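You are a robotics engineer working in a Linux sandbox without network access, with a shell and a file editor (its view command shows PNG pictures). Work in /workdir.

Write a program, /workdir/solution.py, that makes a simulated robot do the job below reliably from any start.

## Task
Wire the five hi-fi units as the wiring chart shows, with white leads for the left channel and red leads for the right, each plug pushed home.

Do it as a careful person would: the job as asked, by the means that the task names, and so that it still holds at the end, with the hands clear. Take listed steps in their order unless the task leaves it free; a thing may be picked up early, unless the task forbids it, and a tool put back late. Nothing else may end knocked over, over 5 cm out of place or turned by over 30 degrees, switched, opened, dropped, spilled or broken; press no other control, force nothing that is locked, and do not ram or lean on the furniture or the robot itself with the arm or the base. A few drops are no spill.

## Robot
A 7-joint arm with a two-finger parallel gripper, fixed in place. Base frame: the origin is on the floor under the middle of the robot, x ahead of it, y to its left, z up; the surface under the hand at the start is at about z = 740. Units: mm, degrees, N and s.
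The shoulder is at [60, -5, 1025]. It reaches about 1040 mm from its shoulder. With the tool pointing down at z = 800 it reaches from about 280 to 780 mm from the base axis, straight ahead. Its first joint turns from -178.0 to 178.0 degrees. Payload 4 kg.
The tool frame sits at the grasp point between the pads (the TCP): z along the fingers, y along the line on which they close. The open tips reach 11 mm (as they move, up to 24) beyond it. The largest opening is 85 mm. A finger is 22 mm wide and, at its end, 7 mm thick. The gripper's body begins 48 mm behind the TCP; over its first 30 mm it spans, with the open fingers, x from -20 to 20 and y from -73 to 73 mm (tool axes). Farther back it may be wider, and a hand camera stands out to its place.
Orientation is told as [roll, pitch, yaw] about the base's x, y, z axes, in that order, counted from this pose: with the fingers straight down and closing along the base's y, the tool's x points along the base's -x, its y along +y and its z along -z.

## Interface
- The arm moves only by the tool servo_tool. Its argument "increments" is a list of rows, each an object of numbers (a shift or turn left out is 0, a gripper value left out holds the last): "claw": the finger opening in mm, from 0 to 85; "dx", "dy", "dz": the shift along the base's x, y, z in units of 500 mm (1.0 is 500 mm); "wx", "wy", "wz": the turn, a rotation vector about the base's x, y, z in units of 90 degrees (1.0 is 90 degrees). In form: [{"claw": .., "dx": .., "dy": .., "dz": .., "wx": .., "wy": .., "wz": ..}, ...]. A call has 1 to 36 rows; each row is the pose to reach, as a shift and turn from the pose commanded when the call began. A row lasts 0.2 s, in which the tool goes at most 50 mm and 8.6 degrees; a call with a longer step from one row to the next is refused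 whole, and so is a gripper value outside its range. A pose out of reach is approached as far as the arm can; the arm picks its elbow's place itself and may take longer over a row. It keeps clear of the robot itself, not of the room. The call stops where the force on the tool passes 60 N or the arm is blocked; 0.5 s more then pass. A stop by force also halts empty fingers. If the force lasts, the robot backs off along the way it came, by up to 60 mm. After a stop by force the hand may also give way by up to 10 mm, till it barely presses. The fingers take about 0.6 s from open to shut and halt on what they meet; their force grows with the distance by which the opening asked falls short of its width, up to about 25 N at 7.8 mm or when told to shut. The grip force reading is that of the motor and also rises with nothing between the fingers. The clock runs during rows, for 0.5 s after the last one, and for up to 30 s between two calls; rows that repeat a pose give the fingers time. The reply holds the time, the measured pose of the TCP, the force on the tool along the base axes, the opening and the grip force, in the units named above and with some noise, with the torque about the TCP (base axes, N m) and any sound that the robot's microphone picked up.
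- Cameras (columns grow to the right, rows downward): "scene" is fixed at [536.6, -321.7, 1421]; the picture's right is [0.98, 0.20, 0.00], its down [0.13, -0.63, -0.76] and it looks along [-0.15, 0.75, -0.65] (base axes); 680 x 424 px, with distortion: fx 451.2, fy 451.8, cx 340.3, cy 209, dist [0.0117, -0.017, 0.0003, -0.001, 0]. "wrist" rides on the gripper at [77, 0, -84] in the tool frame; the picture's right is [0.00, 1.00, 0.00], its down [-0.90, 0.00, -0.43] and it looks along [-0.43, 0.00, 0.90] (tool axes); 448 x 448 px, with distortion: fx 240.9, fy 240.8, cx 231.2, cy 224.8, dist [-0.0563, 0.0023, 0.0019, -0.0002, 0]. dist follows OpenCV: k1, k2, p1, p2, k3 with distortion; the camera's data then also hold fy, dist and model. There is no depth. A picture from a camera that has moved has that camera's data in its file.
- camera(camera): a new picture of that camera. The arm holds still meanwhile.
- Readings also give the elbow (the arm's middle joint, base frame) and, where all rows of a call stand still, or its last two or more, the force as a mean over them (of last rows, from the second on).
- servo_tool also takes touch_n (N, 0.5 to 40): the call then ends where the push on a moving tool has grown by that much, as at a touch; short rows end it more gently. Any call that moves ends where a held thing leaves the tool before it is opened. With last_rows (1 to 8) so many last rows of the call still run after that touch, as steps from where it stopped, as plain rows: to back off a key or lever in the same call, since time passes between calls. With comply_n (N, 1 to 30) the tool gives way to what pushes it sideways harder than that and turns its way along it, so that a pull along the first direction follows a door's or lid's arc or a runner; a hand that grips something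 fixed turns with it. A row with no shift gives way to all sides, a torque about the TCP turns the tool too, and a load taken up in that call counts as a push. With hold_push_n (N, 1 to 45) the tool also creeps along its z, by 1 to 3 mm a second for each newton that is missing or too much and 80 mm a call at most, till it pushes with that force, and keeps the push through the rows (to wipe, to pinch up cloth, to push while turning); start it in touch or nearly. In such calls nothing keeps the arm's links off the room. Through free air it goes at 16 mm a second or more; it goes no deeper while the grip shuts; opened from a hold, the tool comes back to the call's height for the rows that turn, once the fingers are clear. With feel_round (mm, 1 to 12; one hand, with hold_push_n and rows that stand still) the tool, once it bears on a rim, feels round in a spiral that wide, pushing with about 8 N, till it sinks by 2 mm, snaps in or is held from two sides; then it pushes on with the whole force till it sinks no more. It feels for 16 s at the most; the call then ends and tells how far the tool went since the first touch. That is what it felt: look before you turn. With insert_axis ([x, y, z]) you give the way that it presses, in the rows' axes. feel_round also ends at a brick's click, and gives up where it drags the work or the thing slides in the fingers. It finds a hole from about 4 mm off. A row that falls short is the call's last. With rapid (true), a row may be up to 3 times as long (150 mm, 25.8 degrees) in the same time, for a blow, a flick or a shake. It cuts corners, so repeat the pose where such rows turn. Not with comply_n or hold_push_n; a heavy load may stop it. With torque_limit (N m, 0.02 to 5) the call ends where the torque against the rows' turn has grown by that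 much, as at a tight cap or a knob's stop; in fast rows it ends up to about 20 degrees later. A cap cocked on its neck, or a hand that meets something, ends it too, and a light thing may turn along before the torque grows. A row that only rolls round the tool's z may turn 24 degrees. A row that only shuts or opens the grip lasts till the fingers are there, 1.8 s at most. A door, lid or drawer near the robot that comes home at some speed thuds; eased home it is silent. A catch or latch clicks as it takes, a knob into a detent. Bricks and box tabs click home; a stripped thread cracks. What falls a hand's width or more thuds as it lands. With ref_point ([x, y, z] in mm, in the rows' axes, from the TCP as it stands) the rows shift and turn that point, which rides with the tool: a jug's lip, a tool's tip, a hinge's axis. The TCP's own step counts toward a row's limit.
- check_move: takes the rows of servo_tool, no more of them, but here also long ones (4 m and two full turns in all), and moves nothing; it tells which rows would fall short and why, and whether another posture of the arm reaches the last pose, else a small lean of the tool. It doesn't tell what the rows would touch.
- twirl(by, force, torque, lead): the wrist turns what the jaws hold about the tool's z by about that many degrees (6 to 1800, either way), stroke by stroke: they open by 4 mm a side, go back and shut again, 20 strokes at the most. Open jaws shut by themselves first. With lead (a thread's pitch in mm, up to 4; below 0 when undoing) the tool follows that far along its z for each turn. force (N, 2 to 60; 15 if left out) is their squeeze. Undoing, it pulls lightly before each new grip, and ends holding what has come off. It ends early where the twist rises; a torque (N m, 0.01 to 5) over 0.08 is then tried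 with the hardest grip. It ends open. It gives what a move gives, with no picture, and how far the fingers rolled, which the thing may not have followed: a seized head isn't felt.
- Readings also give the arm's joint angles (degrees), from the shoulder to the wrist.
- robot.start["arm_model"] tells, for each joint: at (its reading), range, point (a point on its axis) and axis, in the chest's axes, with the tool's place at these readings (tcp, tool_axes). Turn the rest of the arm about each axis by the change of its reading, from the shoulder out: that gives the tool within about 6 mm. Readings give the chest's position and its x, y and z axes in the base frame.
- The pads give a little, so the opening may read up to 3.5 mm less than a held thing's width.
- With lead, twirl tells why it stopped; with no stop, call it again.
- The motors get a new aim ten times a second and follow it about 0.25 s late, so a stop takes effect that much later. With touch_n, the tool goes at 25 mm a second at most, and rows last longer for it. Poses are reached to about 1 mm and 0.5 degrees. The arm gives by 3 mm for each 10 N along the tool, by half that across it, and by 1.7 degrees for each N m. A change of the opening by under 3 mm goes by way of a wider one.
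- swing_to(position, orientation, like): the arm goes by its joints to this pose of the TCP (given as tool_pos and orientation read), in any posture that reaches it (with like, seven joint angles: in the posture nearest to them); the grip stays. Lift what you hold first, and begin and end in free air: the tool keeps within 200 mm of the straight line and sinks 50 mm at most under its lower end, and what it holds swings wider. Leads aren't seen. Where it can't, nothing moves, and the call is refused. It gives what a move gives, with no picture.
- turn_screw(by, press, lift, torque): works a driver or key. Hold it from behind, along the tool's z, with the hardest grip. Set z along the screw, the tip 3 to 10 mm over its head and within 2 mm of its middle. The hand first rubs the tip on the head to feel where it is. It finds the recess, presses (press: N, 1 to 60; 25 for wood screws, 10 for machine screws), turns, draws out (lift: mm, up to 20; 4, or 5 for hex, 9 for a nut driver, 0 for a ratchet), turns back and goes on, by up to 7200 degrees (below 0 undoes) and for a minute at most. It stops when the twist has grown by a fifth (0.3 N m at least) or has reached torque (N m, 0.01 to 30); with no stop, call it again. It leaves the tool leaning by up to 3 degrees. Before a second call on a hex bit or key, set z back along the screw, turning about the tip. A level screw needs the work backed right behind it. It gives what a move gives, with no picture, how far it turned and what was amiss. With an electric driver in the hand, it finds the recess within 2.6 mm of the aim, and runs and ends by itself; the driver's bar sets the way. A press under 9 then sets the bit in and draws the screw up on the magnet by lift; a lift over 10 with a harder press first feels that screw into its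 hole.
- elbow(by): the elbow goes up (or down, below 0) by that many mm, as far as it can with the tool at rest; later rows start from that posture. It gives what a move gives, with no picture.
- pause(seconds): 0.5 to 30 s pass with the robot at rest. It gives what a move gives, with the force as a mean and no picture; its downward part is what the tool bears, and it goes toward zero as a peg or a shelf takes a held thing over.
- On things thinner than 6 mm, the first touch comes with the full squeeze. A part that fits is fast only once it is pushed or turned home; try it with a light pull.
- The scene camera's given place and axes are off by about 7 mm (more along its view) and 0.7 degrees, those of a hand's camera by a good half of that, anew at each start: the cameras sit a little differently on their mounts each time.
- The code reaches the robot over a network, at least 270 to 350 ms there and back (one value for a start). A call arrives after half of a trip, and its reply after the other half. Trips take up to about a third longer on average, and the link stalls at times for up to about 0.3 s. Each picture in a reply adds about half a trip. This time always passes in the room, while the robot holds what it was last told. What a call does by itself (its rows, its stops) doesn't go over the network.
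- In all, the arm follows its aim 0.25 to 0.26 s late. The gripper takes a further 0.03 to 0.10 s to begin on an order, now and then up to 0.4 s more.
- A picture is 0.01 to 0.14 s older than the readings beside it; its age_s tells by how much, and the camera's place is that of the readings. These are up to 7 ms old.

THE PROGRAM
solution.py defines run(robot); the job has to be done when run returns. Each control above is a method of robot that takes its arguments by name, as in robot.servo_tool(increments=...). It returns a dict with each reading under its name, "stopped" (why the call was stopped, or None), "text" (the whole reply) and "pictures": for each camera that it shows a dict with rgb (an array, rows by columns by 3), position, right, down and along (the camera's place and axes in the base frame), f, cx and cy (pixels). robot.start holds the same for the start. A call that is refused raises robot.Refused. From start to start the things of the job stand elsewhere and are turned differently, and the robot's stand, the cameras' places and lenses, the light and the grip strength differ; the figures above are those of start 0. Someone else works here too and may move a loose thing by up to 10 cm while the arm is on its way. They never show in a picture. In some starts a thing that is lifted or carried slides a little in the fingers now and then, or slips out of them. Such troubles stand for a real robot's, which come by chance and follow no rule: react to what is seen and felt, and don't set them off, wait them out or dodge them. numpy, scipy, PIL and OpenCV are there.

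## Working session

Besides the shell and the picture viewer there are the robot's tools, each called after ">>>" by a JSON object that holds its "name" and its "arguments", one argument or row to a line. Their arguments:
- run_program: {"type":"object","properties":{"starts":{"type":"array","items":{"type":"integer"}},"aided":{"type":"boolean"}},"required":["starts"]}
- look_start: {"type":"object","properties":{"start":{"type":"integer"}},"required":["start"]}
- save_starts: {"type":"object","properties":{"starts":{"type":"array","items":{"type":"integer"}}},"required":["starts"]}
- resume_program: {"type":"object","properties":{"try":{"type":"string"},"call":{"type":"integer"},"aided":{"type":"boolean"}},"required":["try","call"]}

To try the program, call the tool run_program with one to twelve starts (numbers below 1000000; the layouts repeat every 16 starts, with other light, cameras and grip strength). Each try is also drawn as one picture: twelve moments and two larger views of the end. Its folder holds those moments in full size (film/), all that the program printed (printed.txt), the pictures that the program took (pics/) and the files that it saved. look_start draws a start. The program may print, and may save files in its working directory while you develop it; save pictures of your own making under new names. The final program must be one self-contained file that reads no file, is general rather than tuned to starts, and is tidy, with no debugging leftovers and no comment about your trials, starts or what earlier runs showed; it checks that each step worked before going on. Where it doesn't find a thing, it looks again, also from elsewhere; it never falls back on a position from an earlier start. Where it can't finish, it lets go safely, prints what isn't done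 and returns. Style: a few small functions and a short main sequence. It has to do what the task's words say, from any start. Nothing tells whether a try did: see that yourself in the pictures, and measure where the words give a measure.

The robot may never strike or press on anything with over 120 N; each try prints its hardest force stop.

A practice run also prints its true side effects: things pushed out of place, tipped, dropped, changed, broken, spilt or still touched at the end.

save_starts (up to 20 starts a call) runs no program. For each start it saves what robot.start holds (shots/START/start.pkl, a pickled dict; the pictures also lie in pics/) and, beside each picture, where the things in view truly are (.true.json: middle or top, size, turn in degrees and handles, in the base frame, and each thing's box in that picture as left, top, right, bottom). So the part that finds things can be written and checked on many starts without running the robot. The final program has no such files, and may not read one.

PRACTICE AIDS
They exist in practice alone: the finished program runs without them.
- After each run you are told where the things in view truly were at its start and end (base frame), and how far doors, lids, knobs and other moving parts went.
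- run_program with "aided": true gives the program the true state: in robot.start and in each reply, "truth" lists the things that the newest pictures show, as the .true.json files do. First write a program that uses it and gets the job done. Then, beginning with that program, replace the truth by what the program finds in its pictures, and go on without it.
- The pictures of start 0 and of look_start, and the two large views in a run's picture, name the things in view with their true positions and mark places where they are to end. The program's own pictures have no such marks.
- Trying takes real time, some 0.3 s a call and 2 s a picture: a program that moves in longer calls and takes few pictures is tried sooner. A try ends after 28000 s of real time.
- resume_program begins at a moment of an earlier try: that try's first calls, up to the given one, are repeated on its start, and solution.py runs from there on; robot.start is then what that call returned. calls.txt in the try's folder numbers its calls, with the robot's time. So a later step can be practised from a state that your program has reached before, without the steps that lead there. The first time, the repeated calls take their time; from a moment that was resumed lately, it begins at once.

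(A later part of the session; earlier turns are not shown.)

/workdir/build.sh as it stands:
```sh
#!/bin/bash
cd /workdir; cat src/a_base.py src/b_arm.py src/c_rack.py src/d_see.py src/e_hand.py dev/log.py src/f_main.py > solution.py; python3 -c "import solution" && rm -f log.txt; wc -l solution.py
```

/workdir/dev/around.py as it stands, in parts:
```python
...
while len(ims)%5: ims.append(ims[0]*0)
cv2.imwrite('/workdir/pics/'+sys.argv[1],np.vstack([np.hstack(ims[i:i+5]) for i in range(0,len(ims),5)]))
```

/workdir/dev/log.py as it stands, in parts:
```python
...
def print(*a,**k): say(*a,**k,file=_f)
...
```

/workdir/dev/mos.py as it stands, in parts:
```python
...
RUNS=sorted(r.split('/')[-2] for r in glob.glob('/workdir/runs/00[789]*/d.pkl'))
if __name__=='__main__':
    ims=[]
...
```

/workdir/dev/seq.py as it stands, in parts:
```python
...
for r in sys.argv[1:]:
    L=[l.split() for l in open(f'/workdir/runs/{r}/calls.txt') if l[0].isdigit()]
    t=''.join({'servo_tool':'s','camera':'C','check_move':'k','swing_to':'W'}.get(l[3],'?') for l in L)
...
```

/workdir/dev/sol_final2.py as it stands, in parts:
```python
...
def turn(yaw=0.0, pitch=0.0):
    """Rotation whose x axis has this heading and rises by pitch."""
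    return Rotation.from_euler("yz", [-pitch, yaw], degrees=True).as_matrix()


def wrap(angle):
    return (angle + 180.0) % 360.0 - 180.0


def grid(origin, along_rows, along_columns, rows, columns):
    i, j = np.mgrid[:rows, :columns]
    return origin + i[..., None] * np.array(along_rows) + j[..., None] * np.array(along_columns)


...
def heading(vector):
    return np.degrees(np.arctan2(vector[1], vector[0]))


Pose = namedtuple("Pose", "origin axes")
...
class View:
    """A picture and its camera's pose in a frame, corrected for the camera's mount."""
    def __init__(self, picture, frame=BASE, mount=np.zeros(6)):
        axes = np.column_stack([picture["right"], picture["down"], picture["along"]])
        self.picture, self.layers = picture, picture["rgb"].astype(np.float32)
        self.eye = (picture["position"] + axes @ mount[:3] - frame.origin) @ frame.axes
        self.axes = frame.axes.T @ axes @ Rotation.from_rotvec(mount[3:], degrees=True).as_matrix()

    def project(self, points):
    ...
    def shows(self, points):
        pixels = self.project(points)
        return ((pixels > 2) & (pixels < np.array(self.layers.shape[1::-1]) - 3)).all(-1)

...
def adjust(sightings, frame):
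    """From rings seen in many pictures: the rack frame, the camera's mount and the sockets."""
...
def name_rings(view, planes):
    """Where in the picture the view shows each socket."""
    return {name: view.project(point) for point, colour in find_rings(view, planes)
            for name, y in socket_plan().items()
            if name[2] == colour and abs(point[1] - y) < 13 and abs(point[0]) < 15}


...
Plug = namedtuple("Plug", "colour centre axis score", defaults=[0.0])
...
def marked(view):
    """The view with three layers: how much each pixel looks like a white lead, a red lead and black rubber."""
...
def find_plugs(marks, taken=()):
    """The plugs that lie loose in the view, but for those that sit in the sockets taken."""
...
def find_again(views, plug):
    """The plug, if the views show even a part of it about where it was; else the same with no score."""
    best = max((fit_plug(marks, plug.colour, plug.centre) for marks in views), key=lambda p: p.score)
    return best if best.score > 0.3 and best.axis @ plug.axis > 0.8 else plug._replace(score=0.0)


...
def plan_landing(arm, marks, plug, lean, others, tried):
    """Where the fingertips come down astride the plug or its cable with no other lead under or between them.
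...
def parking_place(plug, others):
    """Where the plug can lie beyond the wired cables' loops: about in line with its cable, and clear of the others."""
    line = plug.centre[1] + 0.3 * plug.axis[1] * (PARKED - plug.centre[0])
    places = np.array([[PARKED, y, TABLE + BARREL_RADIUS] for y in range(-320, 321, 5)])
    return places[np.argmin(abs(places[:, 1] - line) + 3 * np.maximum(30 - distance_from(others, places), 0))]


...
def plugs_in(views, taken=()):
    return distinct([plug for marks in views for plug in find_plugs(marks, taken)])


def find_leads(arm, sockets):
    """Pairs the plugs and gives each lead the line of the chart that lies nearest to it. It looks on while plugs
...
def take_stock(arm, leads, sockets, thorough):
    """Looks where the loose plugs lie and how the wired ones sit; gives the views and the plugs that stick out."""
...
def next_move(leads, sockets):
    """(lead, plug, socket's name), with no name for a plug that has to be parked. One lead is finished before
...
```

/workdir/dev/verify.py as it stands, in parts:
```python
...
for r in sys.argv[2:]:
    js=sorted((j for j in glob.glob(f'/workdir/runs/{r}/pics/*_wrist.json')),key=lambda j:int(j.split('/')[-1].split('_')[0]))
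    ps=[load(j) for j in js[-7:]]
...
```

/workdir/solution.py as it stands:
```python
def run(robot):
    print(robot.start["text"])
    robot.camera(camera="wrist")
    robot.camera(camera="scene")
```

View /workdir/runs/024_start3204/film.png

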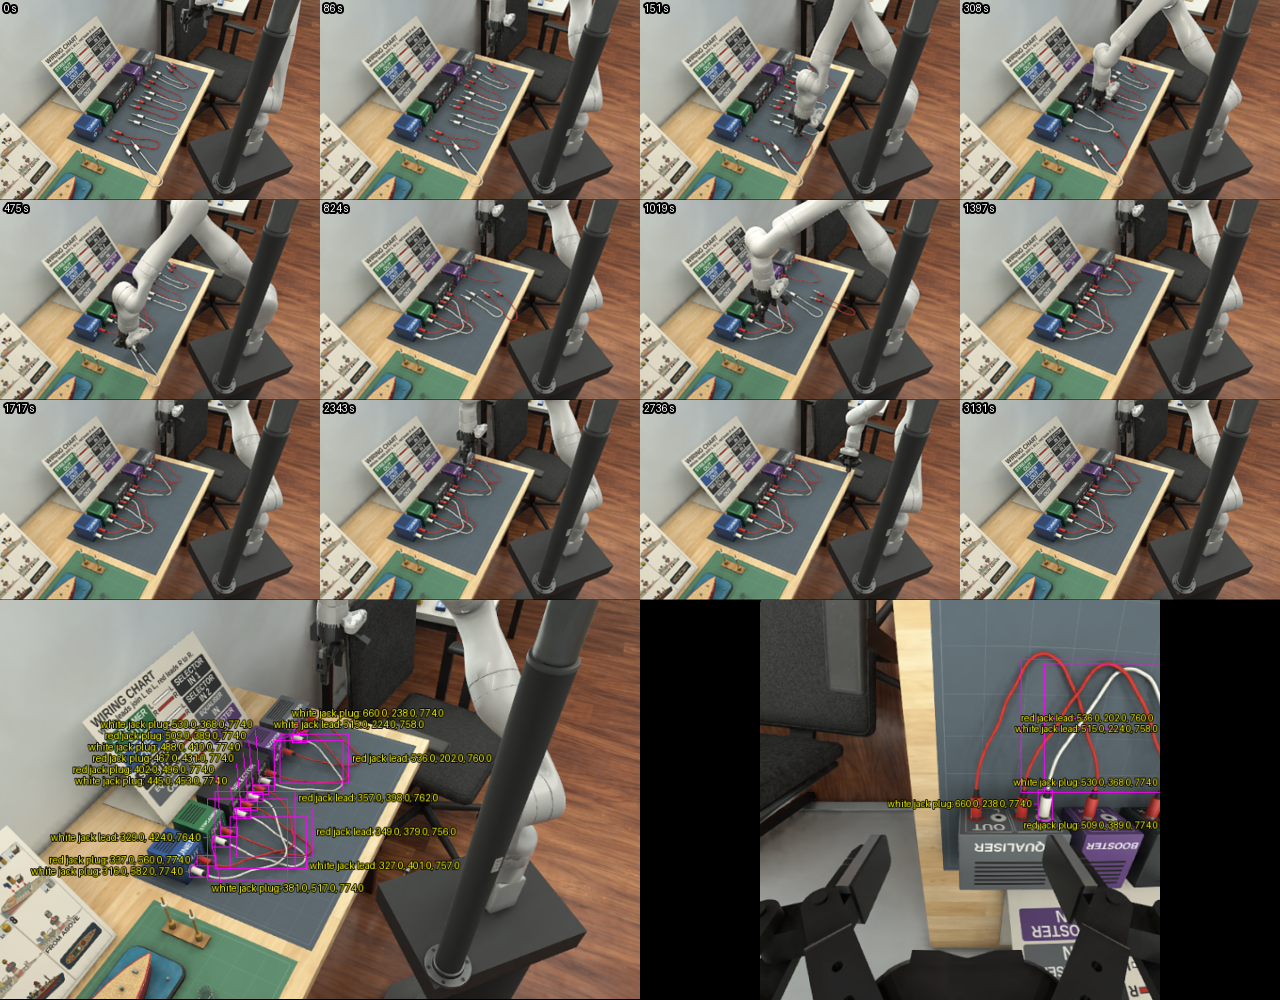

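```bash
cd /workdir && cat > dev/flat.py <<'EOF'
# flat.py out RUN fromcall tocall [cols] [scale]: the surveys of a run without a log, laid flat
import sys,glob,json,cv2,numpy as np,importlib.util
spec=importlib.util.spec_from_file_location('S','/workdir/dev/sol_final2.py'); S=importlib.util.module_from_spec(spec); spec.loader.exec_module(S)
def load(j):
    p={k:(np.array(v) if isinstance(v,list) else v) for k,v in json.load(open(j)).items()}
    p['file']=j; return p
def rgb(p):
    if 'rgb' not in p: p['rgb']=cv2.imread(p['file'][:-5]+'.png')[:,:,::-1].copy()
    return p
def surveys(r):
    L=[l.split() for l in open(f'/workdir/runs/{r}/calls.txt') if l[0].isdigit()]
    cams=[int(l[0]) for l in L if l[3]=='camera']
    js=sorted(glob.glob(f'/workdir/runs/{r}/pics/*_wrist.json'),key=lambda j:int(j.split('/')[-1].split('_')[0]))[-len(cams):]
    ps=[load(j) for j in js]
    for p,c in zip(ps,cams): p['call']=c
    isS=[abs(p['position'][2]-1025)<4 and abs(p['along'][2]+0.9)<0.01 for p in ps]
    first=[i for i in range(8,len(ps)) if isS[i]][:4]
    A=S.turn(S.heading(ps[first[0]]['down'])); P=np.array([ps[i]['position'] for i in first])@A
    fr=S.Pose(A@[P[:,0].max()+77+175,P[:,1].mean(),0],A)
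    groups=[];g=[]
    for i,p in enumerate(ps):
        ok=i>=8 and isS[i] and abs(S.wrap(S.heading(p['down'])-S.heading(A[:,0])))<1.0
        if ok: g.append(p)
        elif g: groups.append(g); g=[]
    if g: groups.append(g)
    return fr,groups,ps
if __name__=='__main__':
    fr,groups,ps=surveys(sys.argv[2]); a,b=int(sys.argv[3]),int(sys.argv[4]); cols=int(sys.argv[5]) if len(sys.argv)>5 else 3; sc=float(sys.argv[6]) if len(sys.argv)>6 else 1.5
    ims=[]
    for g in groups:
        if not a<=g[0]['call']<=b: continue
        vs=[S.View(rgb(p),fr) for p in g[:4]]
        G=S.grid([20,440,744.],[-sc,0,0],[0,-sc,0],int(400/sc),int(860/sc))
        near=np.argmax([v.shows(G)/np.linalg.norm(G-v.eye,axis=-1) for v in vs],0)
        im=np.choose(near[...,None],[cv2.remap(v.picture['rgb'],v.project(G).astype(np.float32),None,cv2.INTER_CUBIC) for v in vs]).copy()
        cv2.putText(im,'#%d'%g[0]['call'],(4,14),0,.5,(255,255,0),1); ims.append(im)
    while len(ims)%cols: ims.append(ims[0]*0)
    cv2.imwrite('/workdir/pics/'+sys.argv[1],np.vstack([np.hstack(ims[i:i+cols]) for i in range(0,len(ims),cols)])[:,:,::-1])
EOF
python3 dev/flat.py f1.png 024_start3204 0 420 3 1.5
```

```text
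(no output)
```

View /workdir/pics/f1.png

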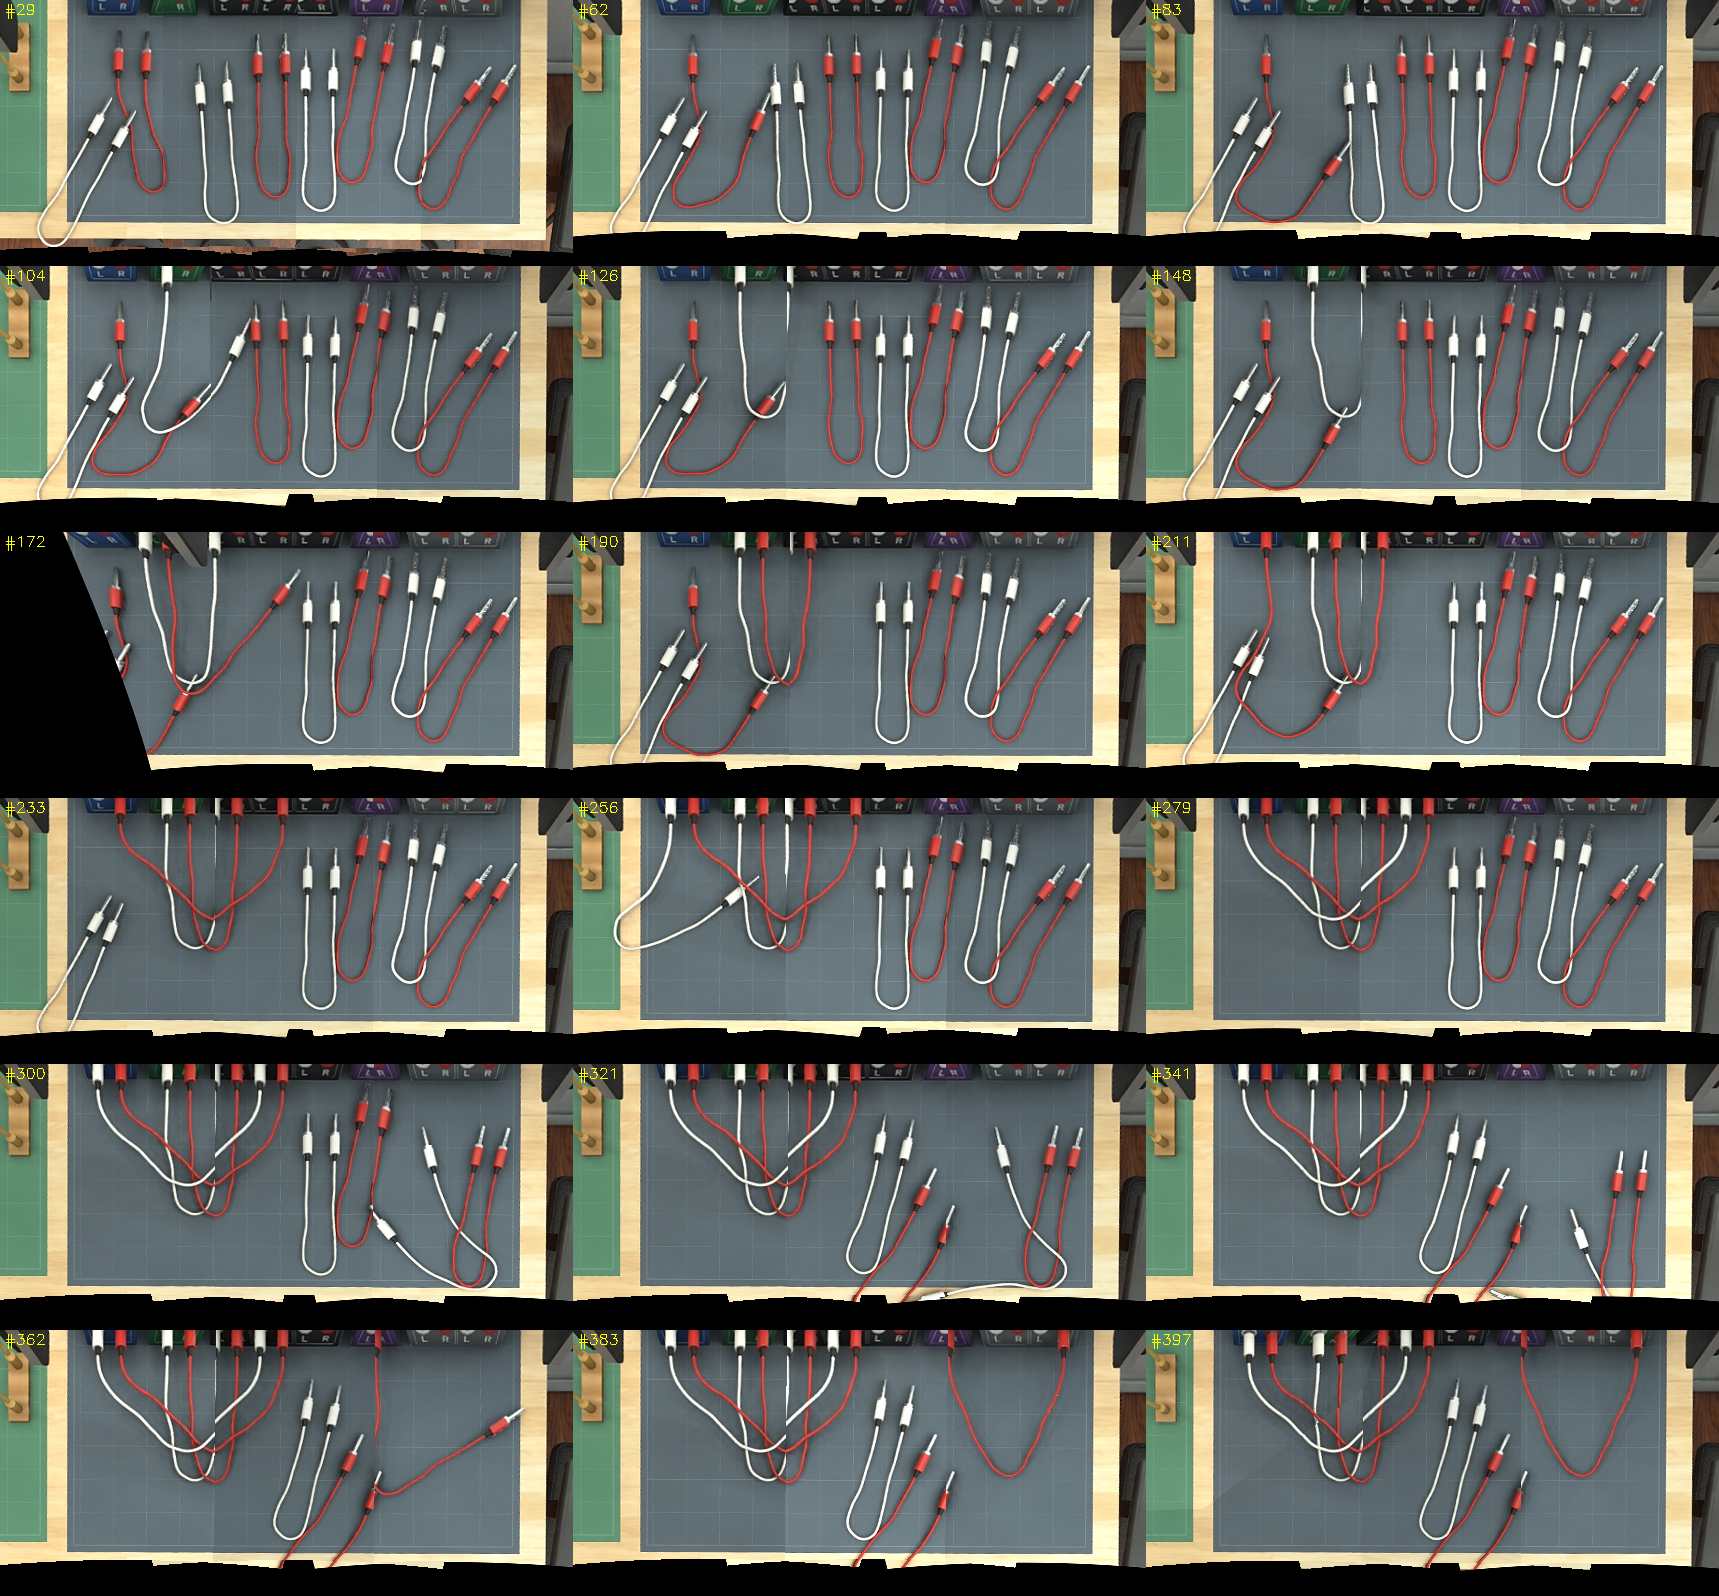

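```bash
cd /workdir && python3 dev/flat.py f1.png 024_start3209 0 345 3 1.5
```

```text
(no output)
```

View /workdir/pics/f1.png

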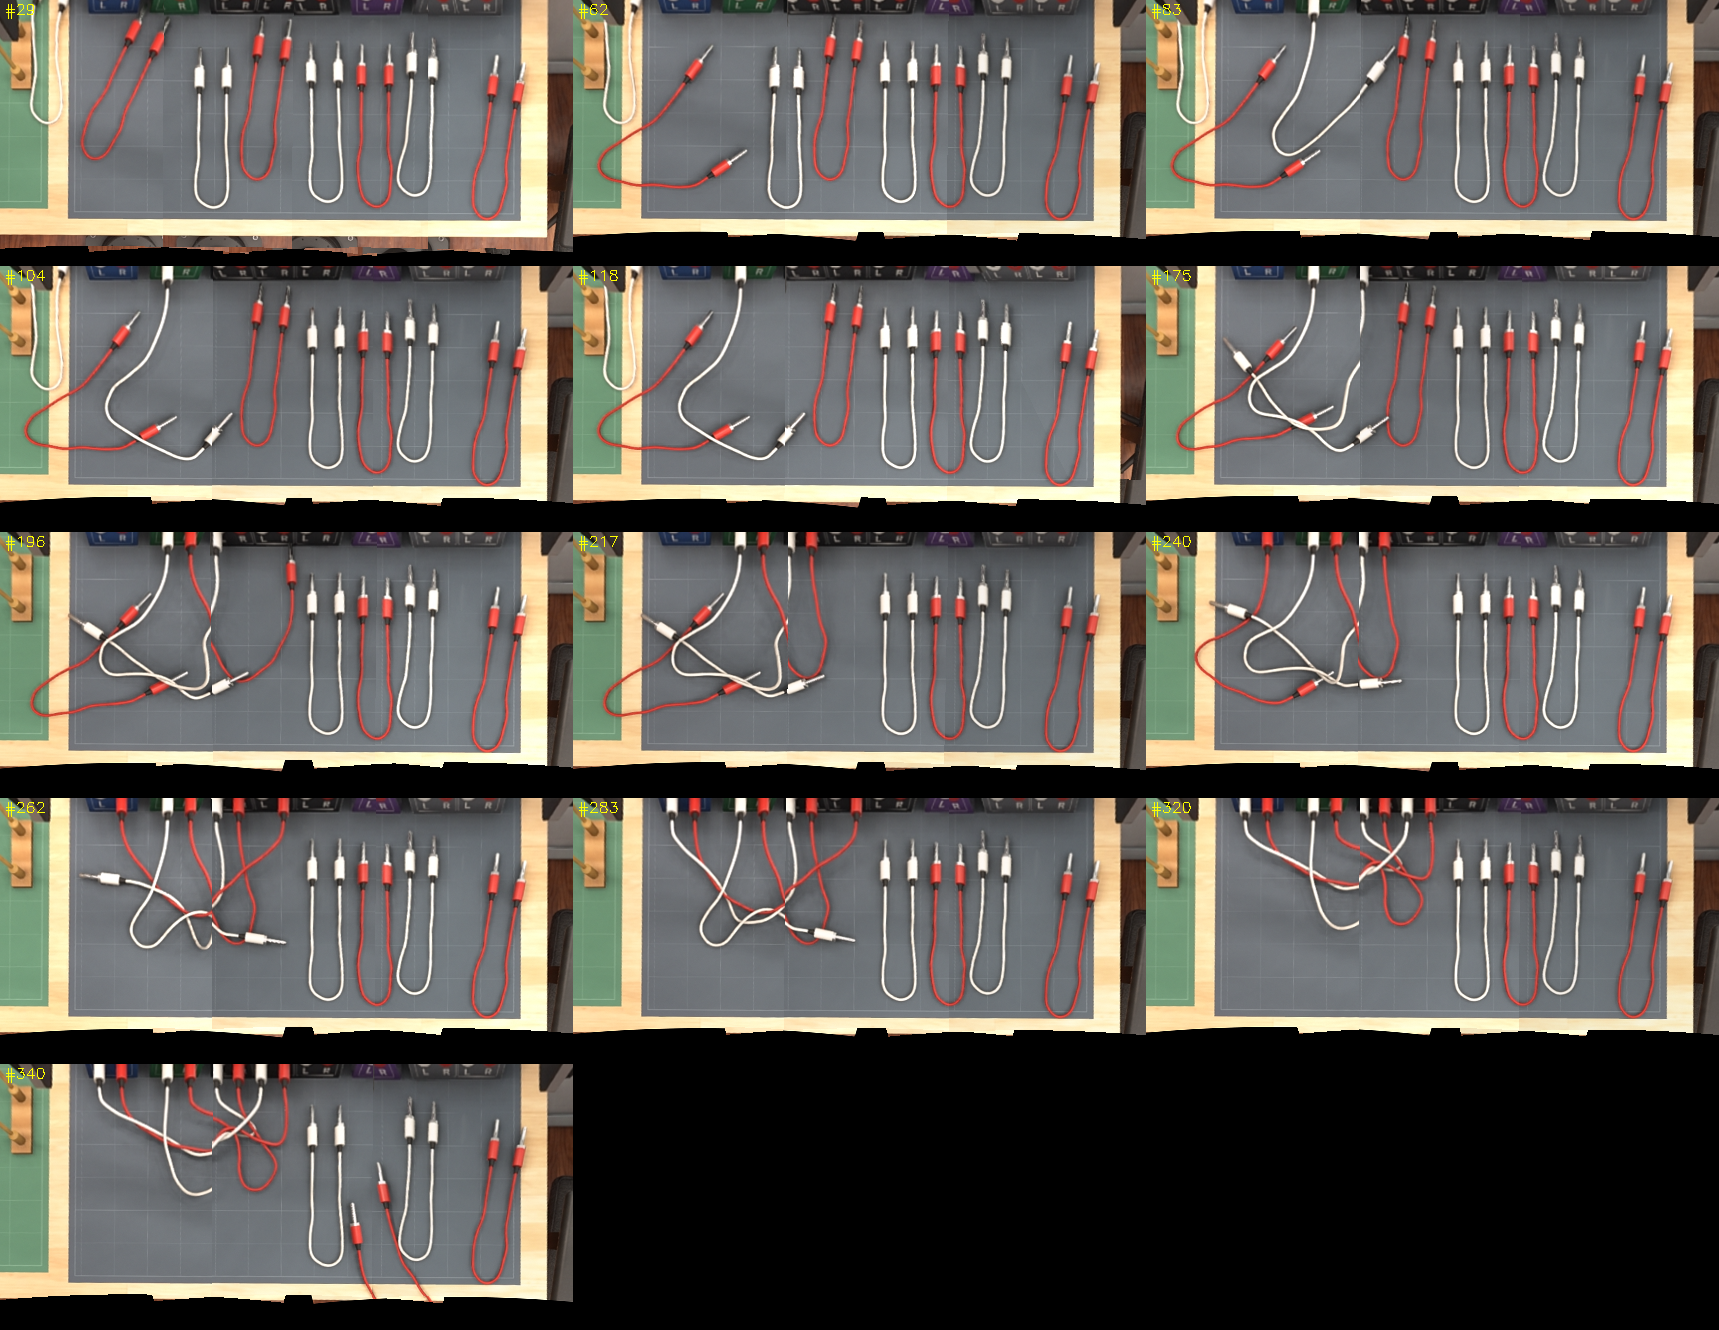

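```bash
cd /workdir && cat > dev/offl.py <<'EOF'
# offline: rack frame of a run from its first pictures
import sys,numpy as np,importlib.util,cv2
sys.path.insert(0,'/workdir/dev'); import flat
def mod(f):
    spec=importlib.util.spec_from_file_location('S',f); S=importlib.util.module_from_spec(spec); spec.loader.exec_module(S); return S
def rack(S,r):
    fr,groups,ps=flat.surveys(r); fr=S.Pose(*fr)
    pics=[flat.rgb(p) for p in ps if p['call']<groups[0][0]['call']]
    sight=[(p,S.name_rings(S.View(p,fr),(-6,0,6))) for p in pics]
    frame,mount,sockets=S.adjust(sight,fr)
    return frame,mount,{n:p-0.7*S.UP for n,p in sockets.items()},groups,ps
EOF
cat > dev/t1.py <<'EOF'
from offl import *
S=mod('/workdir/dev/sol_final2.py')
frame,mount,sockets,groups,ps=rack(S,'024_start3209')
print([[p['call'] for p in g] for g in groups[:6]])
V=lambda g:[S.marked(S.View(flat.rgb(p),frame,mount)) for p in g]
sh=lambda ps:[(p.centre[:2].round().tolist(),round(S.heading(p.axis)),round(float(p.score),2)) for p in ps if p.colour=='white']
for g in (groups[0][:4],groups[0][4:],groups[1],groups[2],groups[3]):
    if g:
        v=V(g); print([p['call'] for p in g], sh(S.plugs_in(v,[sockets['streamer','OUT','white']+S.HOME*S.AHEAD])))
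v=V(groups[2]); v1=V(groups[1])
for p in S.plugs_in(V(groups[0][:4])):
    if p.colour=='white': print(sh([p]), sh([S.find_again(v1,p)]), sh([S.find_again(v,p)]))
EOF
cd dev && python3 t1.py
```

```text
[[29, 32, 35, 38, 41, 44, 47], [62, 65, 68], [83, 86, 89], [104, 107, 110], [118, 121, 124, 128, 131, 134, 137, 150, 153, 156], [175, 178, 181]]
[29, 32, 35, 38] [([-92.0, -64.0], 3, 0.83), ([-92.0, -23.0], 0, 0.82), ([-101.0, 144.0], -2, 0.81), ([-101.0, 104.0], -2, 0.8), ([-85.0, -206.0], 0, 0.79), ([-78.0, -173.0], -3, 0.78), ([31.0, 387.0], -15, 0.65), ([19.0, 348.0], -15, 0.6)]
[41, 44, 47] [([-86.0, -206.0], 0, 0.85), ([-79.0, -172.0], 3, 0.82), ([-101.0, 143.0], -3, 0.8), ([-101.0, 105.0], -2, 0.8), ([-92.0, -24.0], -2, 0.79), ([-92.0, -65.0], -2, 0.76), ([19.0, 348.0], -15, 0.59)]
[62, 65, 68] [([-92.0, -24.0], -2, 0.82), ([-86.0, -206.0], -3, 0.82), ([-79.0, -172.0], 0, 0.81), ([-91.0, -65.0], -3, 0.8), ([-102.0, 105.0], 0, 0.78), ([-100.0, 146.0], -1, 0.77), ([20.0, 348.0], -15, 0.52)]
[83, 86, 89] [([-85.0, -206.0], -3, 0.86), ([-78.0, -171.0], 0, 0.8), ([-89.0, 100.0], -36, 0.79), ([-92.0, -25.0], -2, 0.79), ([-92.0, -65.0], -1, 0.76), ([19.0, 347.0], -15, 0.6)]
[104, 107, 110] [([-236.0, 126.0], -40, 0.88), ([-85.0, -206.0], 0, 0.84), ([-79.0, -172.0], 2, 0.82), ([-92.0, -24.0], -2, 0.78), ([-91.0, -65.0], -2, 0.77), ([20.0, 348.0], -15, 0.61)]
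[([-92.0, -64.0], 3, 0.83)] [([-91.0, -65.0], -1, 0.85)] [([-92.0, -65.0], -1, 0.82)]
[([-92.0, -23.0], 0, 0.82)] [([-92.0, -24.0], -2, 0.87)] [([-92.0, -25.0], -2, 0.83)]
[([-101.0, 144.0], -2, 0.81)] [([-101.0, 146.0], -2, 0.86)] [([-101.0, 144.0], -2, 0.0)]
[([-101.0, 104.0], -2, 0.8)] [([-102.0, 105.0], 0, 0.85)] [([-101.0, 104.0], -2, 0.0)]
[([-85.0, -206.0], 0, 0.79)] [([-86.0, -206.0], -3, 0.87)] [([-86.0, -206.0], -3, 0.91)]
[([-78.0, -173.0], -3, 0.78)] [([-79.0, -171.0], 0, 0.87)] [([-79.0, -171.0], 0, 0.86)]
[([31.0, 387.0], -15, 0.65)] [([31.0, 387.0], -15, 0.0)] [([31.0, 387.0], -15, 0.0)]
[([19.0, 348.0], -15, 0.6)] [([20.0, 348.0], -15, 0.62)] [([20.0, 348.0], -15, 0.71)]
```

```bash
cd /workdir && cat > dev/t1.py <<'EOF'
from offl import *
S=mod('/workdir/dev/sol_final2.py')
frame,mount,sockets,groups,ps=rack(S,'024_start3209')
V=lambda g:[S.marked(S.View(flat.rgb(p),frame,mount)) for p in g]
sh=lambda ps:[(p.centre[:2].round().tolist(),round(S.heading(p.axis)),round(float(p.score),2)) for p in ps]
Q=[groups[0][:4],groups[0][4:],groups[1],groups[2],groups[3]]
S.survey=lambda arm,st:V(Q.pop(0))
leads=S.find_leads(None,sockets)
def show():
    for l in leads[:4]: print('  ',sh(l.loose),[e[:2] for e in l.ends],l.wired)
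show()
for k in range(3):
    v,so=S.take_stock(None,leads,sockets,False); show()
    lead,plug,end=S.next_move(leads,sockets); print('MOVE',plug.colour,sh([plug]),end)
    if end: lead.loose=[p for p in lead.loose if p is not plug]; lead.ends.remove(end); lead.wired.append(end)
    else: lead.loose=[S.Plug(plug.colour,S.parking_place(plug,[]),S.AHEAD) if p is plug else p for p in lead.loose]
EOF
cd dev && python3 t1.py
```

```text
   [([-85.0, -206.0], 0, 0.79), ([-78.0, -173.0], -3, 0.78)] [('equaliser', 'OUT'), ('booster', 'IN')] []
   [([-92.0, -64.0], 3, 0.83), ([-92.0, -23.0], 0, 0.82)] [('selector', 'OUT'), ('equaliser', 'IN')] []
   [([-101.0, 144.0], -2, 0.81), ([-101.0, 104.0], -2, 0.8)] [('streamer', 'OUT'), ('selector', 'IN 1')] []
   [([31.0, 387.0], -15, 0.65), ([19.0, 348.0], -15, 0.6)] [('tuner', 'OUT'), ('selector', 'IN 2')] []
   [([-86.0, -206.0], 0, 0.85), ([-79.0, -172.0], 3, 0.82)] [('equaliser', 'OUT'), ('booster', 'IN')] []
   [([-92.0, -65.0], -2, 0.76), ([-92.0, -24.0], -2, 0.79)] [('selector', 'OUT'), ('equaliser', 'IN')] []
   [([-101.0, 143.0], -3, 0.8), ([-101.0, 105.0], -2, 0.8)] [('streamer', 'OUT'), ('selector', 'IN 1')] []
   [([31.0, 387.0], -15, 0.0), ([19.0, 348.0], -15, 0.59)] [('tuner', 'OUT'), ('selector', 'IN 2')] []
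MOVE red [([-52.0, 211.0], -18, 0.73)] None
   [([-86.0, -206.0], -3, 0.82), ([-79.0, -172.0], 0, 0.81)] [('equaliser', 'OUT'), ('booster', 'IN')] []
   [([-91.0, -65.0], -3, 0.8), ([-92.0, -24.0], -2, 0.82)] [('selector', 'OUT'), ('equaliser', 'IN')] []
   [([-100.0, 146.0], -1, 0.77), ([-102.0, 105.0], 0, 0.78)] [('streamer', 'OUT'), ('selector', 'IN 1')] []
   [([31.0, 387.0], -15, 0.0), ([20.0, 348.0], -15, 0.52)] [('tuner', 'OUT'), ('selector', 'IN 2')] []
MOVE white [([-100.0, 146.0], -1, 0.77)] ('streamer', 'OUT', 'white')
   [([-85.0, -206.0], -3, 0.86), ([-78.0, -171.0], 0, 0.8)] [('equaliser', 'OUT'), ('booster', 'IN')] []
   [([-92.0, -65.0], -1, 0.76), ([-92.0, -25.0], -2, 0.79)] [('selector', 'OUT'), ('equaliser', 'IN')] []
   [([-93.0, 99.0], -36, 0.64)] [('selector', 'IN 1')] [('streamer', 'OUT', 'white')]
   [([-89.0, 100.0], -36, 0.79), ([19.0, 347.0], -15, 0.6)] [('tuner', 'OUT'), ('selector', 'IN 2')] []
MOVE white [([-89.0, 100.0], -36, 0.79)] None
```

```bash
cd /workdir && python3 dev/flat.py f1.png 024_start3215 0 460 3 1.5; sed -n 176,215p runs/024_start3215/calls.txt | tr '\n' ';'
```

```text
176 313.0 s check_move;177 315.4 s servo_tool;178 315.7 s camera;179 318.3 s check_move;180 318.6 s check_move;181 322.4 s servo_tool;182 322.8 s camera;183 323.9 s check_move;184 325.8 s servo_tool;185 329.6 s servo_tool;186 332.6 s servo_tool;187 334.3 s servo_tool;188 337.7 s servo_tool;189 339.9 s servo_tool;190 343.2 s servo_tool;191 344.7 s servo_tool;192 348.6 s servo_tool;193 350.6 s servo_tool;194 352.4 s servo_tool;195 353.8 s servo_tool;196 355.5 s servo_tool;197 357.0 s servo_tool;198 358.7 s servo_tool;199 360.1 s servo_tool;200 360.5 s check_move;201 363.1 s servo_tool;202 364.8 s servo_tool;203 365.9 s servo_tool;204 366.2 s check_move;205 367.7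 s servo_tool;206 369.4 s servo_tool;207 370.5 s servo_tool;208 370.8 s check_move;209 372.1 s servo_tool;210 372.4 s camera;211 373.0 s check_move;212 375.2 s servo_tool;213 375.5 s camera;214 376.0 s check_move;215 378.8 s servo_tool;
```

View /workdir/pics/f1.png

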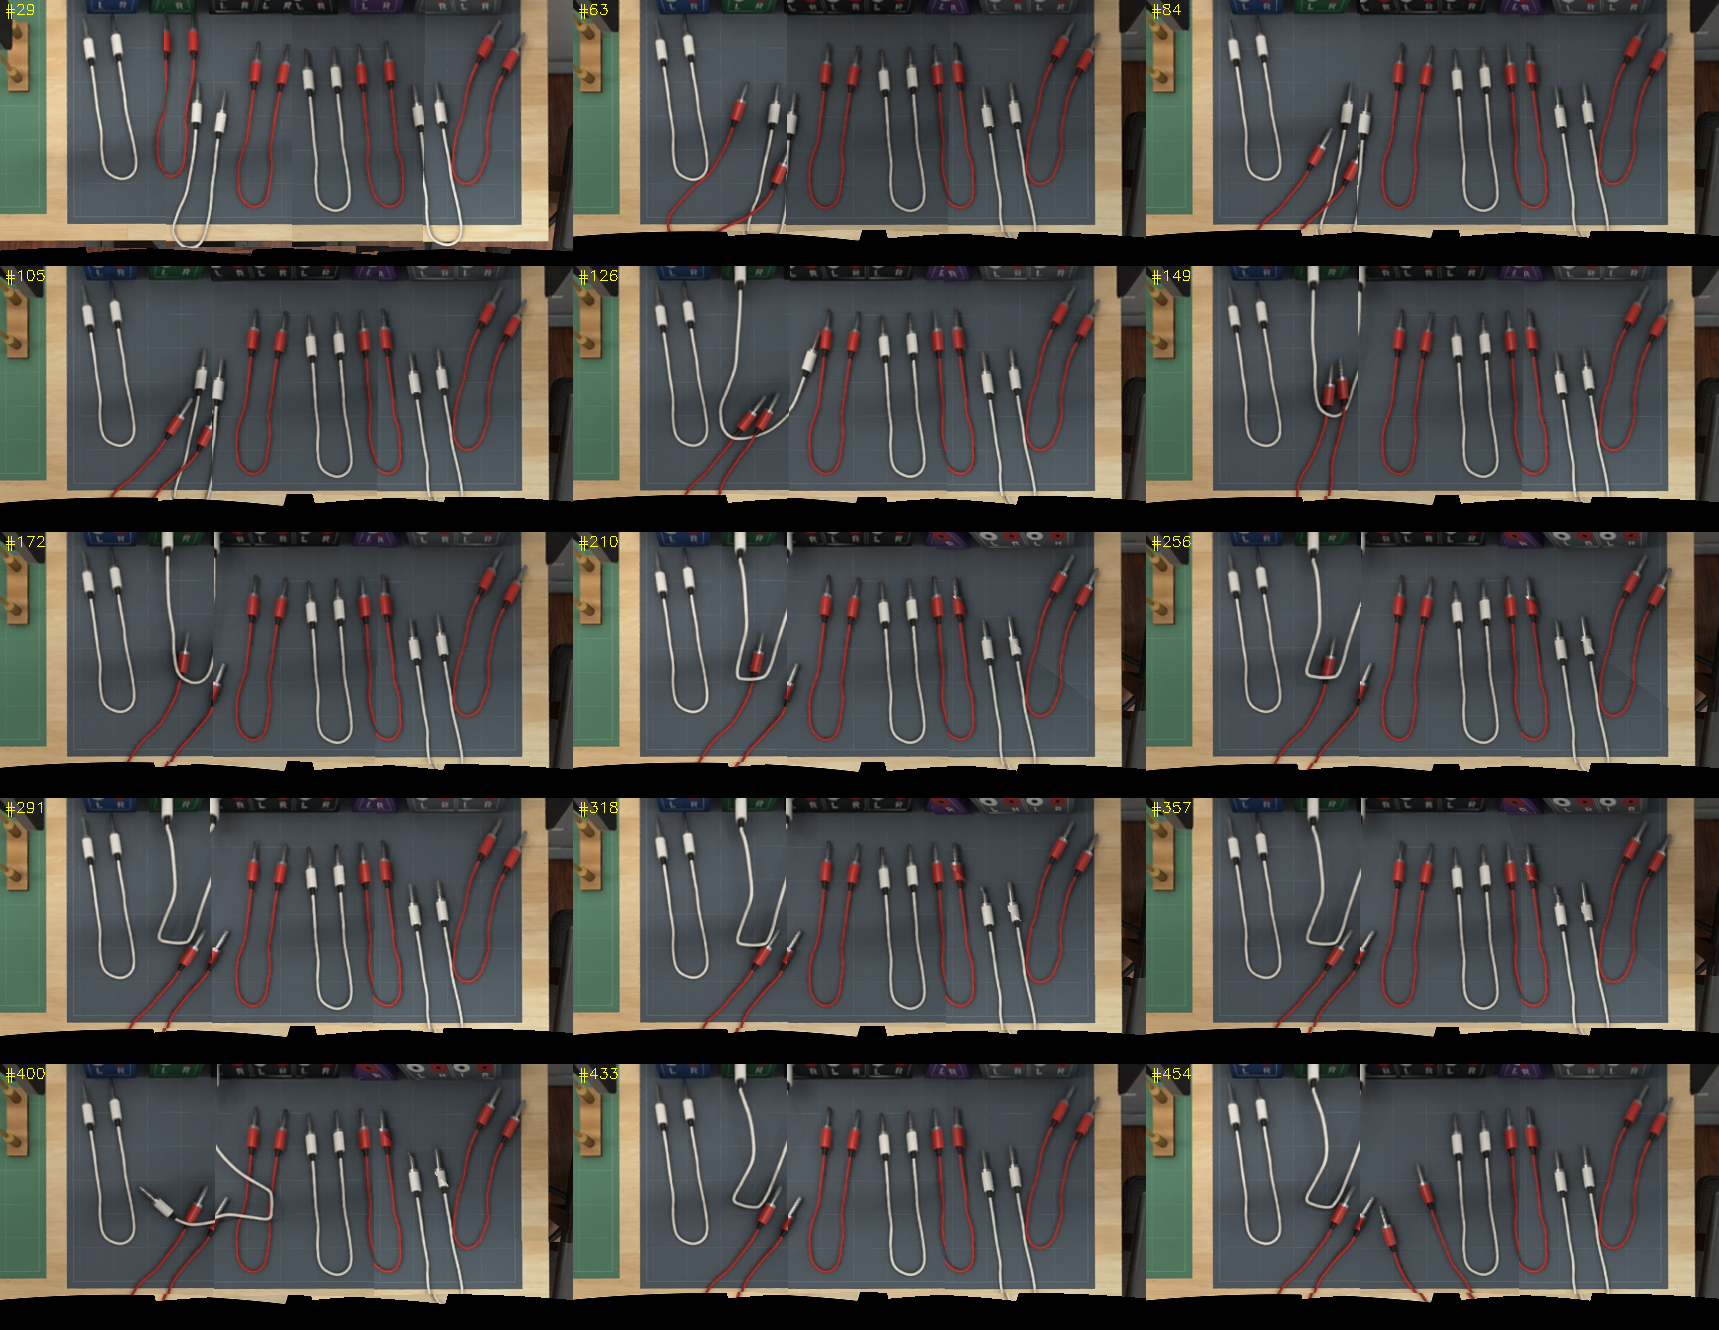

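```bash
cd /workdir && ./build.sh && cp solution.py dev/sol_dev.py && cat > dev/t2.py <<'EOF'
from offl import *
import builtins
S=mod('/workdir/dev/sol_dev.py'); S.print=builtins.print
class A:
    def reaches(s,p): return True
def go(run,call,guess,colour,taken,n):
    frame,mount,sockets,groups,ps=rack(S,run)
    p=[p for p in ps if p['call']==call][0]
    m=S.marked(S.View(flat.rgb(p),frame,mount))
    taken=[sockets[e]+S.HOME*S.AHEAD for e in sockets if e[:2] in (('streamer','OUT'),('selector','IN 1')) and e[2] in taken]
    al=S.find_plugs(m,taken); print([(p.colour,p.centre[:2].round().tolist(),round(S.heading(p.axis)),round(float(p.score),2)) for p in al])
    seen=min((p for p in al if p.colour==colour),key=lambda p:np.linalg.norm(p.centre[:2]-guess))
    others=[p for p in al if p.score>0.5 and np.linalg.norm(p.centre-seen.centre)>11]
    S._N[0]=n
    print(S.plan_landing(A(),m,seen,10,others,[]), 'eye',(m.eye-seen.centre)@S.turn(S.heading(seen.axis)))
go('024_start3201',156,[-170,215],'red',('red','white'),1)
go('024_start3215',182,[-180,170],'red',('white',),2)
go('024_start3215',159,[-170,150],'red',('white',),3)
EOF
cd dev && python3 t2.py && python3 mont.py t1.png 3 2 l01.png l02.png l03.png; cat mont.py
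```

```text
1076 solution.py
[('white', [-194.0, 254.0], -6, 0.95), ('red', [-182.0, 227.0], 6, 0.95), ('white', [-186.0, 290.0], -3, 0.94), ('red', [-105.0, 246.0], -6, 0.77)]
   landing [0.35, 29.0, -5.0, 23.0, 0.0]
Landing(cost=np.float64(0.3525428571428568), along=np.int64(29), aside=np.int64(-5), opening=23, pinned=np.False_) eye [-56.73396002  -1.94614442 204.27233288]
[('red', [-216.0, 118.0], -26, 0.93), ('red', [-96.0, 19.0], -15, 0.8), ('white', [-52.0, 267.0], 9, 0.79), ('red', [-93.0, 59.0], -9, 0.79), ('red', [-174.0, 170.0], -6, 0.75), ('white', [-58.0, 308.0], 9, 0.72), ('white', [-101.0, -28.0], 3, 0.65)]
   landing [0.33, 29.0, -5.0, 23.0, 0.0]
Landing(cost=np.float64(0.33300000000000013), along=np.int64(29), aside=np.int64(-5), opening=23, pinned=np.False_) eye [-52.78049125  -0.70802255 203.07896146]
[('red', [-165.0, 149.0], 5, 0.95), ('red', [-175.0, 171.0], -6, 0.9), ('red', [-93.0, 59.0], -8, 0.84), ('red', [-95.0, 20.0], -13, 0.82), ('white', [-53.0, 267.0], 9, 0.75), ('white', [-100.0, -27.0], 3, 0.72), ('white', [-58.0, 308.0], 12, 0.7), ('white', [-97.0, -67.0], 5, 0.65)]
   landing [0.9, 52.0, 0.0, 23.0, 0.0]
Landing(cost=np.float64(0.897314285714285), along=np.int64(52), aside=np.int64(0), opening=23, pinned=np.False_) eye [-49.73896746  -0.96731203 202.68240393]
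import sys,cv2,numpy as np
# mont.py out cols scale files...
out,cols,sc=sys.argv[1],int(sys.argv[2]),float(sys.argv[3])
ims=[]
for f in sys.argv[4:]:
    im=cv2.imread(f); im=cv2.resize(im,None,fx=sc,fy=sc,interpolation=cv2.INTER_CUBIC if sc>1 else cv2.INTER_AREA)
    cv2.putText(im,f.split('/')[-1][:-4],(4,14),0,.45,(0,255,255),1); ims.append(im)
H=max(i.shape[0] for i in ims);W=max(i.shape[1] for i in ims)
rows=-(-len(ims)//cols); M=np.zeros((H*rows,W*cols,3),np.uint8)
for k,i in enumerate(ims): M[k//cols*H:k//cols*H+i.shape[0],k%cols*W:k%cols*W+i.shape[1]]=i
cv2.imwrite('/workdir/pics/'+out,M)
```

View /workdir/pics/t1.png

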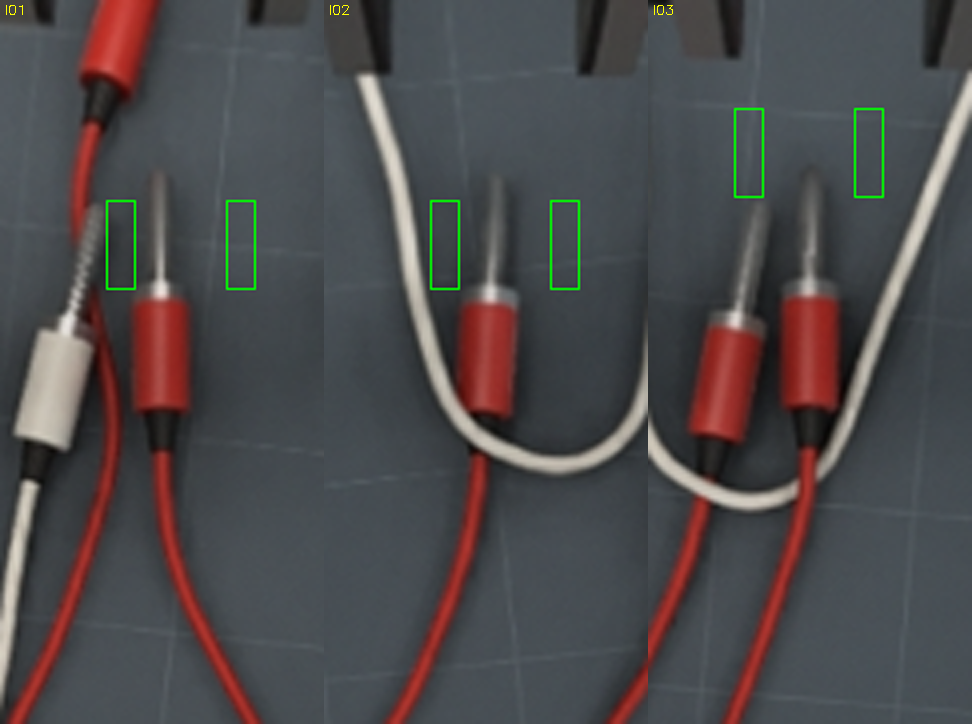

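```bash
cd /workdir && ls -d runs/01[3-9]* runs/02[01]* | sed 's/runs.//' | tr '\n' ' '; echo; for r in runs/01[5-9]* runs/02[01]*; do [ -f $r/log.txt ] && grep -E "^MOVE|landing|touch |trouble|Trying" $r/log.txt | grep -v servo_tool | tr '\n' ' ' | sed 's/MOVE/\n/g' | grep -E "landing \[[-0-9.]+, ([3-9]|[1-9][0-9])\.0" | sed -E "s/^/$(basename $r) /; s/ +/ /g" | cut -c1-190; done
```

```text
013_start10 013_start2 013_start7 013_start9 014_start10 014_start2 014_start7 014_start9 015_start7 016_start7 017_start7 018_start10 018_start2 018_start3 018_start9 019_start32 019_start33 019_start36 019_start37 019_start38 019_start40 019_start43 019_start46 020_start12 020_start13 020_start15 020_start7 021_start11 021_start15 021_start4 021_start7 
018_start3 0 t 92.8 red [-132. 163.] 0 0.84 PARK landing [1.14, 39.0, 7.0, 23.0, 1.0] touch 1.2 [1.4 0.5 0. ] 
018_start3 3 t 216.2 red [-204. 184.] -15 0.71 PARK landing [0.28, 16.0, 0.0, 23.0, 0.0] touch 0.3 [-1.6 0.5 0. ] 
018_start3 13 t 647.8 red [-187. -246.] -23 0.86 PARK landing [0.31, 18.0, -2.0, 23.0, 0.0] touch 0.4 [1.6 1.6 0. ] 
019_start38 5 t 298.0 white [-133. 202.] 63 0.94 PARK landing [0.66, 22.0, 0.0, 23.0, 1.0] touch 0.4 [-0.3 -0.6 0. ] 
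019_start38 7 t 414.1 white [-164. 190.] 27 0.92 ('selector', 'IN 2', 'white') 46 landing [0.34, 23.0, 3.0, 23.0, 0.0] touch -0.0 [-0.2 0.9 0. ] 
019_start38 12 t 675.7 white [-204. -218.] 6 0.94 PARK landing [0.35, 34.0, 7.0, 23.0, 0.0] touch 0.2 [-1.3 -0.4 0. ] 
019_start43 9 t 447.6 red [-204. 188.] 83 0.85 ('tuner', 'OUT', 'red') 257 landing [0.27, 8.0, 0.0, 23.0, 0.0] touch 0.2 [ 0.8 -0.6 0. ] 
019_start43 14 t 643.5 red [-199. -278.] -69 0.84 ('booster', 'IN', 'red') -137 landing [0.37, 33.0, 0.0, 23.0, 0.0] touch -0.1 [-0.1 -0.6 0. ] 
020_start12 16 t 809.7 red [-131. 71.] -70 0.84 ('selector', 'IN 2', 'red') 10 landing [0.32, 31.0, 0.0, 23.0, 0.0] touch -0.0 [ 0.9 -0.2 0. ] 
020_start15 8 t 455.8 red [-182. 164.] 30 0.9 ('streamer', 'OUT', 'red') 167 landing [1.17, 37.0, 1.0, 23.0, 1.0] touch 0.5 [ 1.5 -0.5 0. ] 
021_start11 6 t 334.7 red [-74. 130.] 9 0.81 ('streamer', 'OUT', 'red') 170 landing [0.32, 34.0, 0.0, 23.0, 0.0] touch -0.0 [-0.2 0.3 0. ] 
021_start11 9 t 469.4 white [-87. 153.] -26 0.93 ('selector', 'IN 2', 'white') 49 landing [0.32, 27.0, 0.0, 23.0, 0.0] touch 0.1 [0.5 0.1 0. ] Trying: injected door drop Trying again: the fi
021_start11 17 t 888.1 red [-138. 234.] 74 0.9 ('tuner', 'OUT', 'red') 262 landing [0.32, 33.0, 0.0, 23.0, 1.0] touch 0.3 [-0.1 1.3 0. ] 
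021_start11 22 t 1112.8 red [-198. -274.] -67 0.83 ('booster', 'IN', 'red') -132 landing [0.4, 33.0, 0.0, 23.0, 0.0] touch 0.1 [-0.3 0.7 0. ] 
021_start15 5 t 288.8 red [-158. 151.] 17 0.94 PARK landing [0.28, 13.0, 0.0, 23.0, 0.0] touch 0.0 [0.1 0.1 0. ] 
021_start15 20 t 978.5 white [-109. -241.] 19 0.9 ('equaliser', 'OUT', 'white') -258 landing [0.32, 31.0, 0.0, 23.0, 0.0] touch -0.0 [0.5 0.5 0. ] Trying: injected door drop Trying again: th
021_start15 27 t 1302.2 white [-128. -143.] 57 0.95 ('booster', 'IN', 'white') -107 landing [0.32, 31.0, 0.0, 23.0, 0.0] touch 0.2 [ 0.1 -1.3 0. ] 
021_start4 9 t 470.1 red [-69. 132.] 9 0.94 ('streamer', 'OUT', 'red') 167 landing [0.32, 31.0, 0.0, 23.0, 0.0] touch 0.1 [0.9 0.6 0. ] 
021_start4 28 t 1322.5 white [-163. -226.] 21 0.94 ('equaliser', 'OUT', 'white') -258 landing [0.27, 12.0, 0.0, 23.0, 0.0] touch 0.3 [ 0. -0.6 0. ] 
021_start7 7 t 362.7 red [-167. 139.] 5 0.91 ('streamer', 'OUT', 'red') 168 landing [0.35, 31.0, 4.0, 23.0, 0.0] touch 0.2 [ 0.2 -0.2 0. ] 
021_start7 11 t 530.1 white [-76. 141.] -21 0.88 ('selector', 'IN 2', 'white') 46 landing [0.36, 30.0, 6.0, 23.0, 0.0] touch 0.4 [ 1.8 -0.3 0. ] Trying: injected door drop Trying again: the 
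021_start7 15 t 758.7 white [-50. 53.] -15 0.85 ('selector', 'IN 2', 'white') 46 landing [0.33, 17.0, -3.0, 23.0, 0.0] touch 21.4 [-1.3 -1. 0. ] Trying again: the fingers came down on someth
021_start7 19 t 933.0 red [-196. 194.] -39 0.74 ('tuner', 'OUT', 'red') 259 landing [0.76, 51.0, -7.0, 23.0, 1.0] touch 0.4 [-0.3 -0.5 0. ] 
021_start7 31 t 1526.1 white [ -77. -140.] -7 0.89 ('equaliser', 'IN', 'white') -197 landing [0.32, 31.0, 0.0, 23.0, 0.0] touch -0.0 [-0.3 -0.3 0. ] 
```

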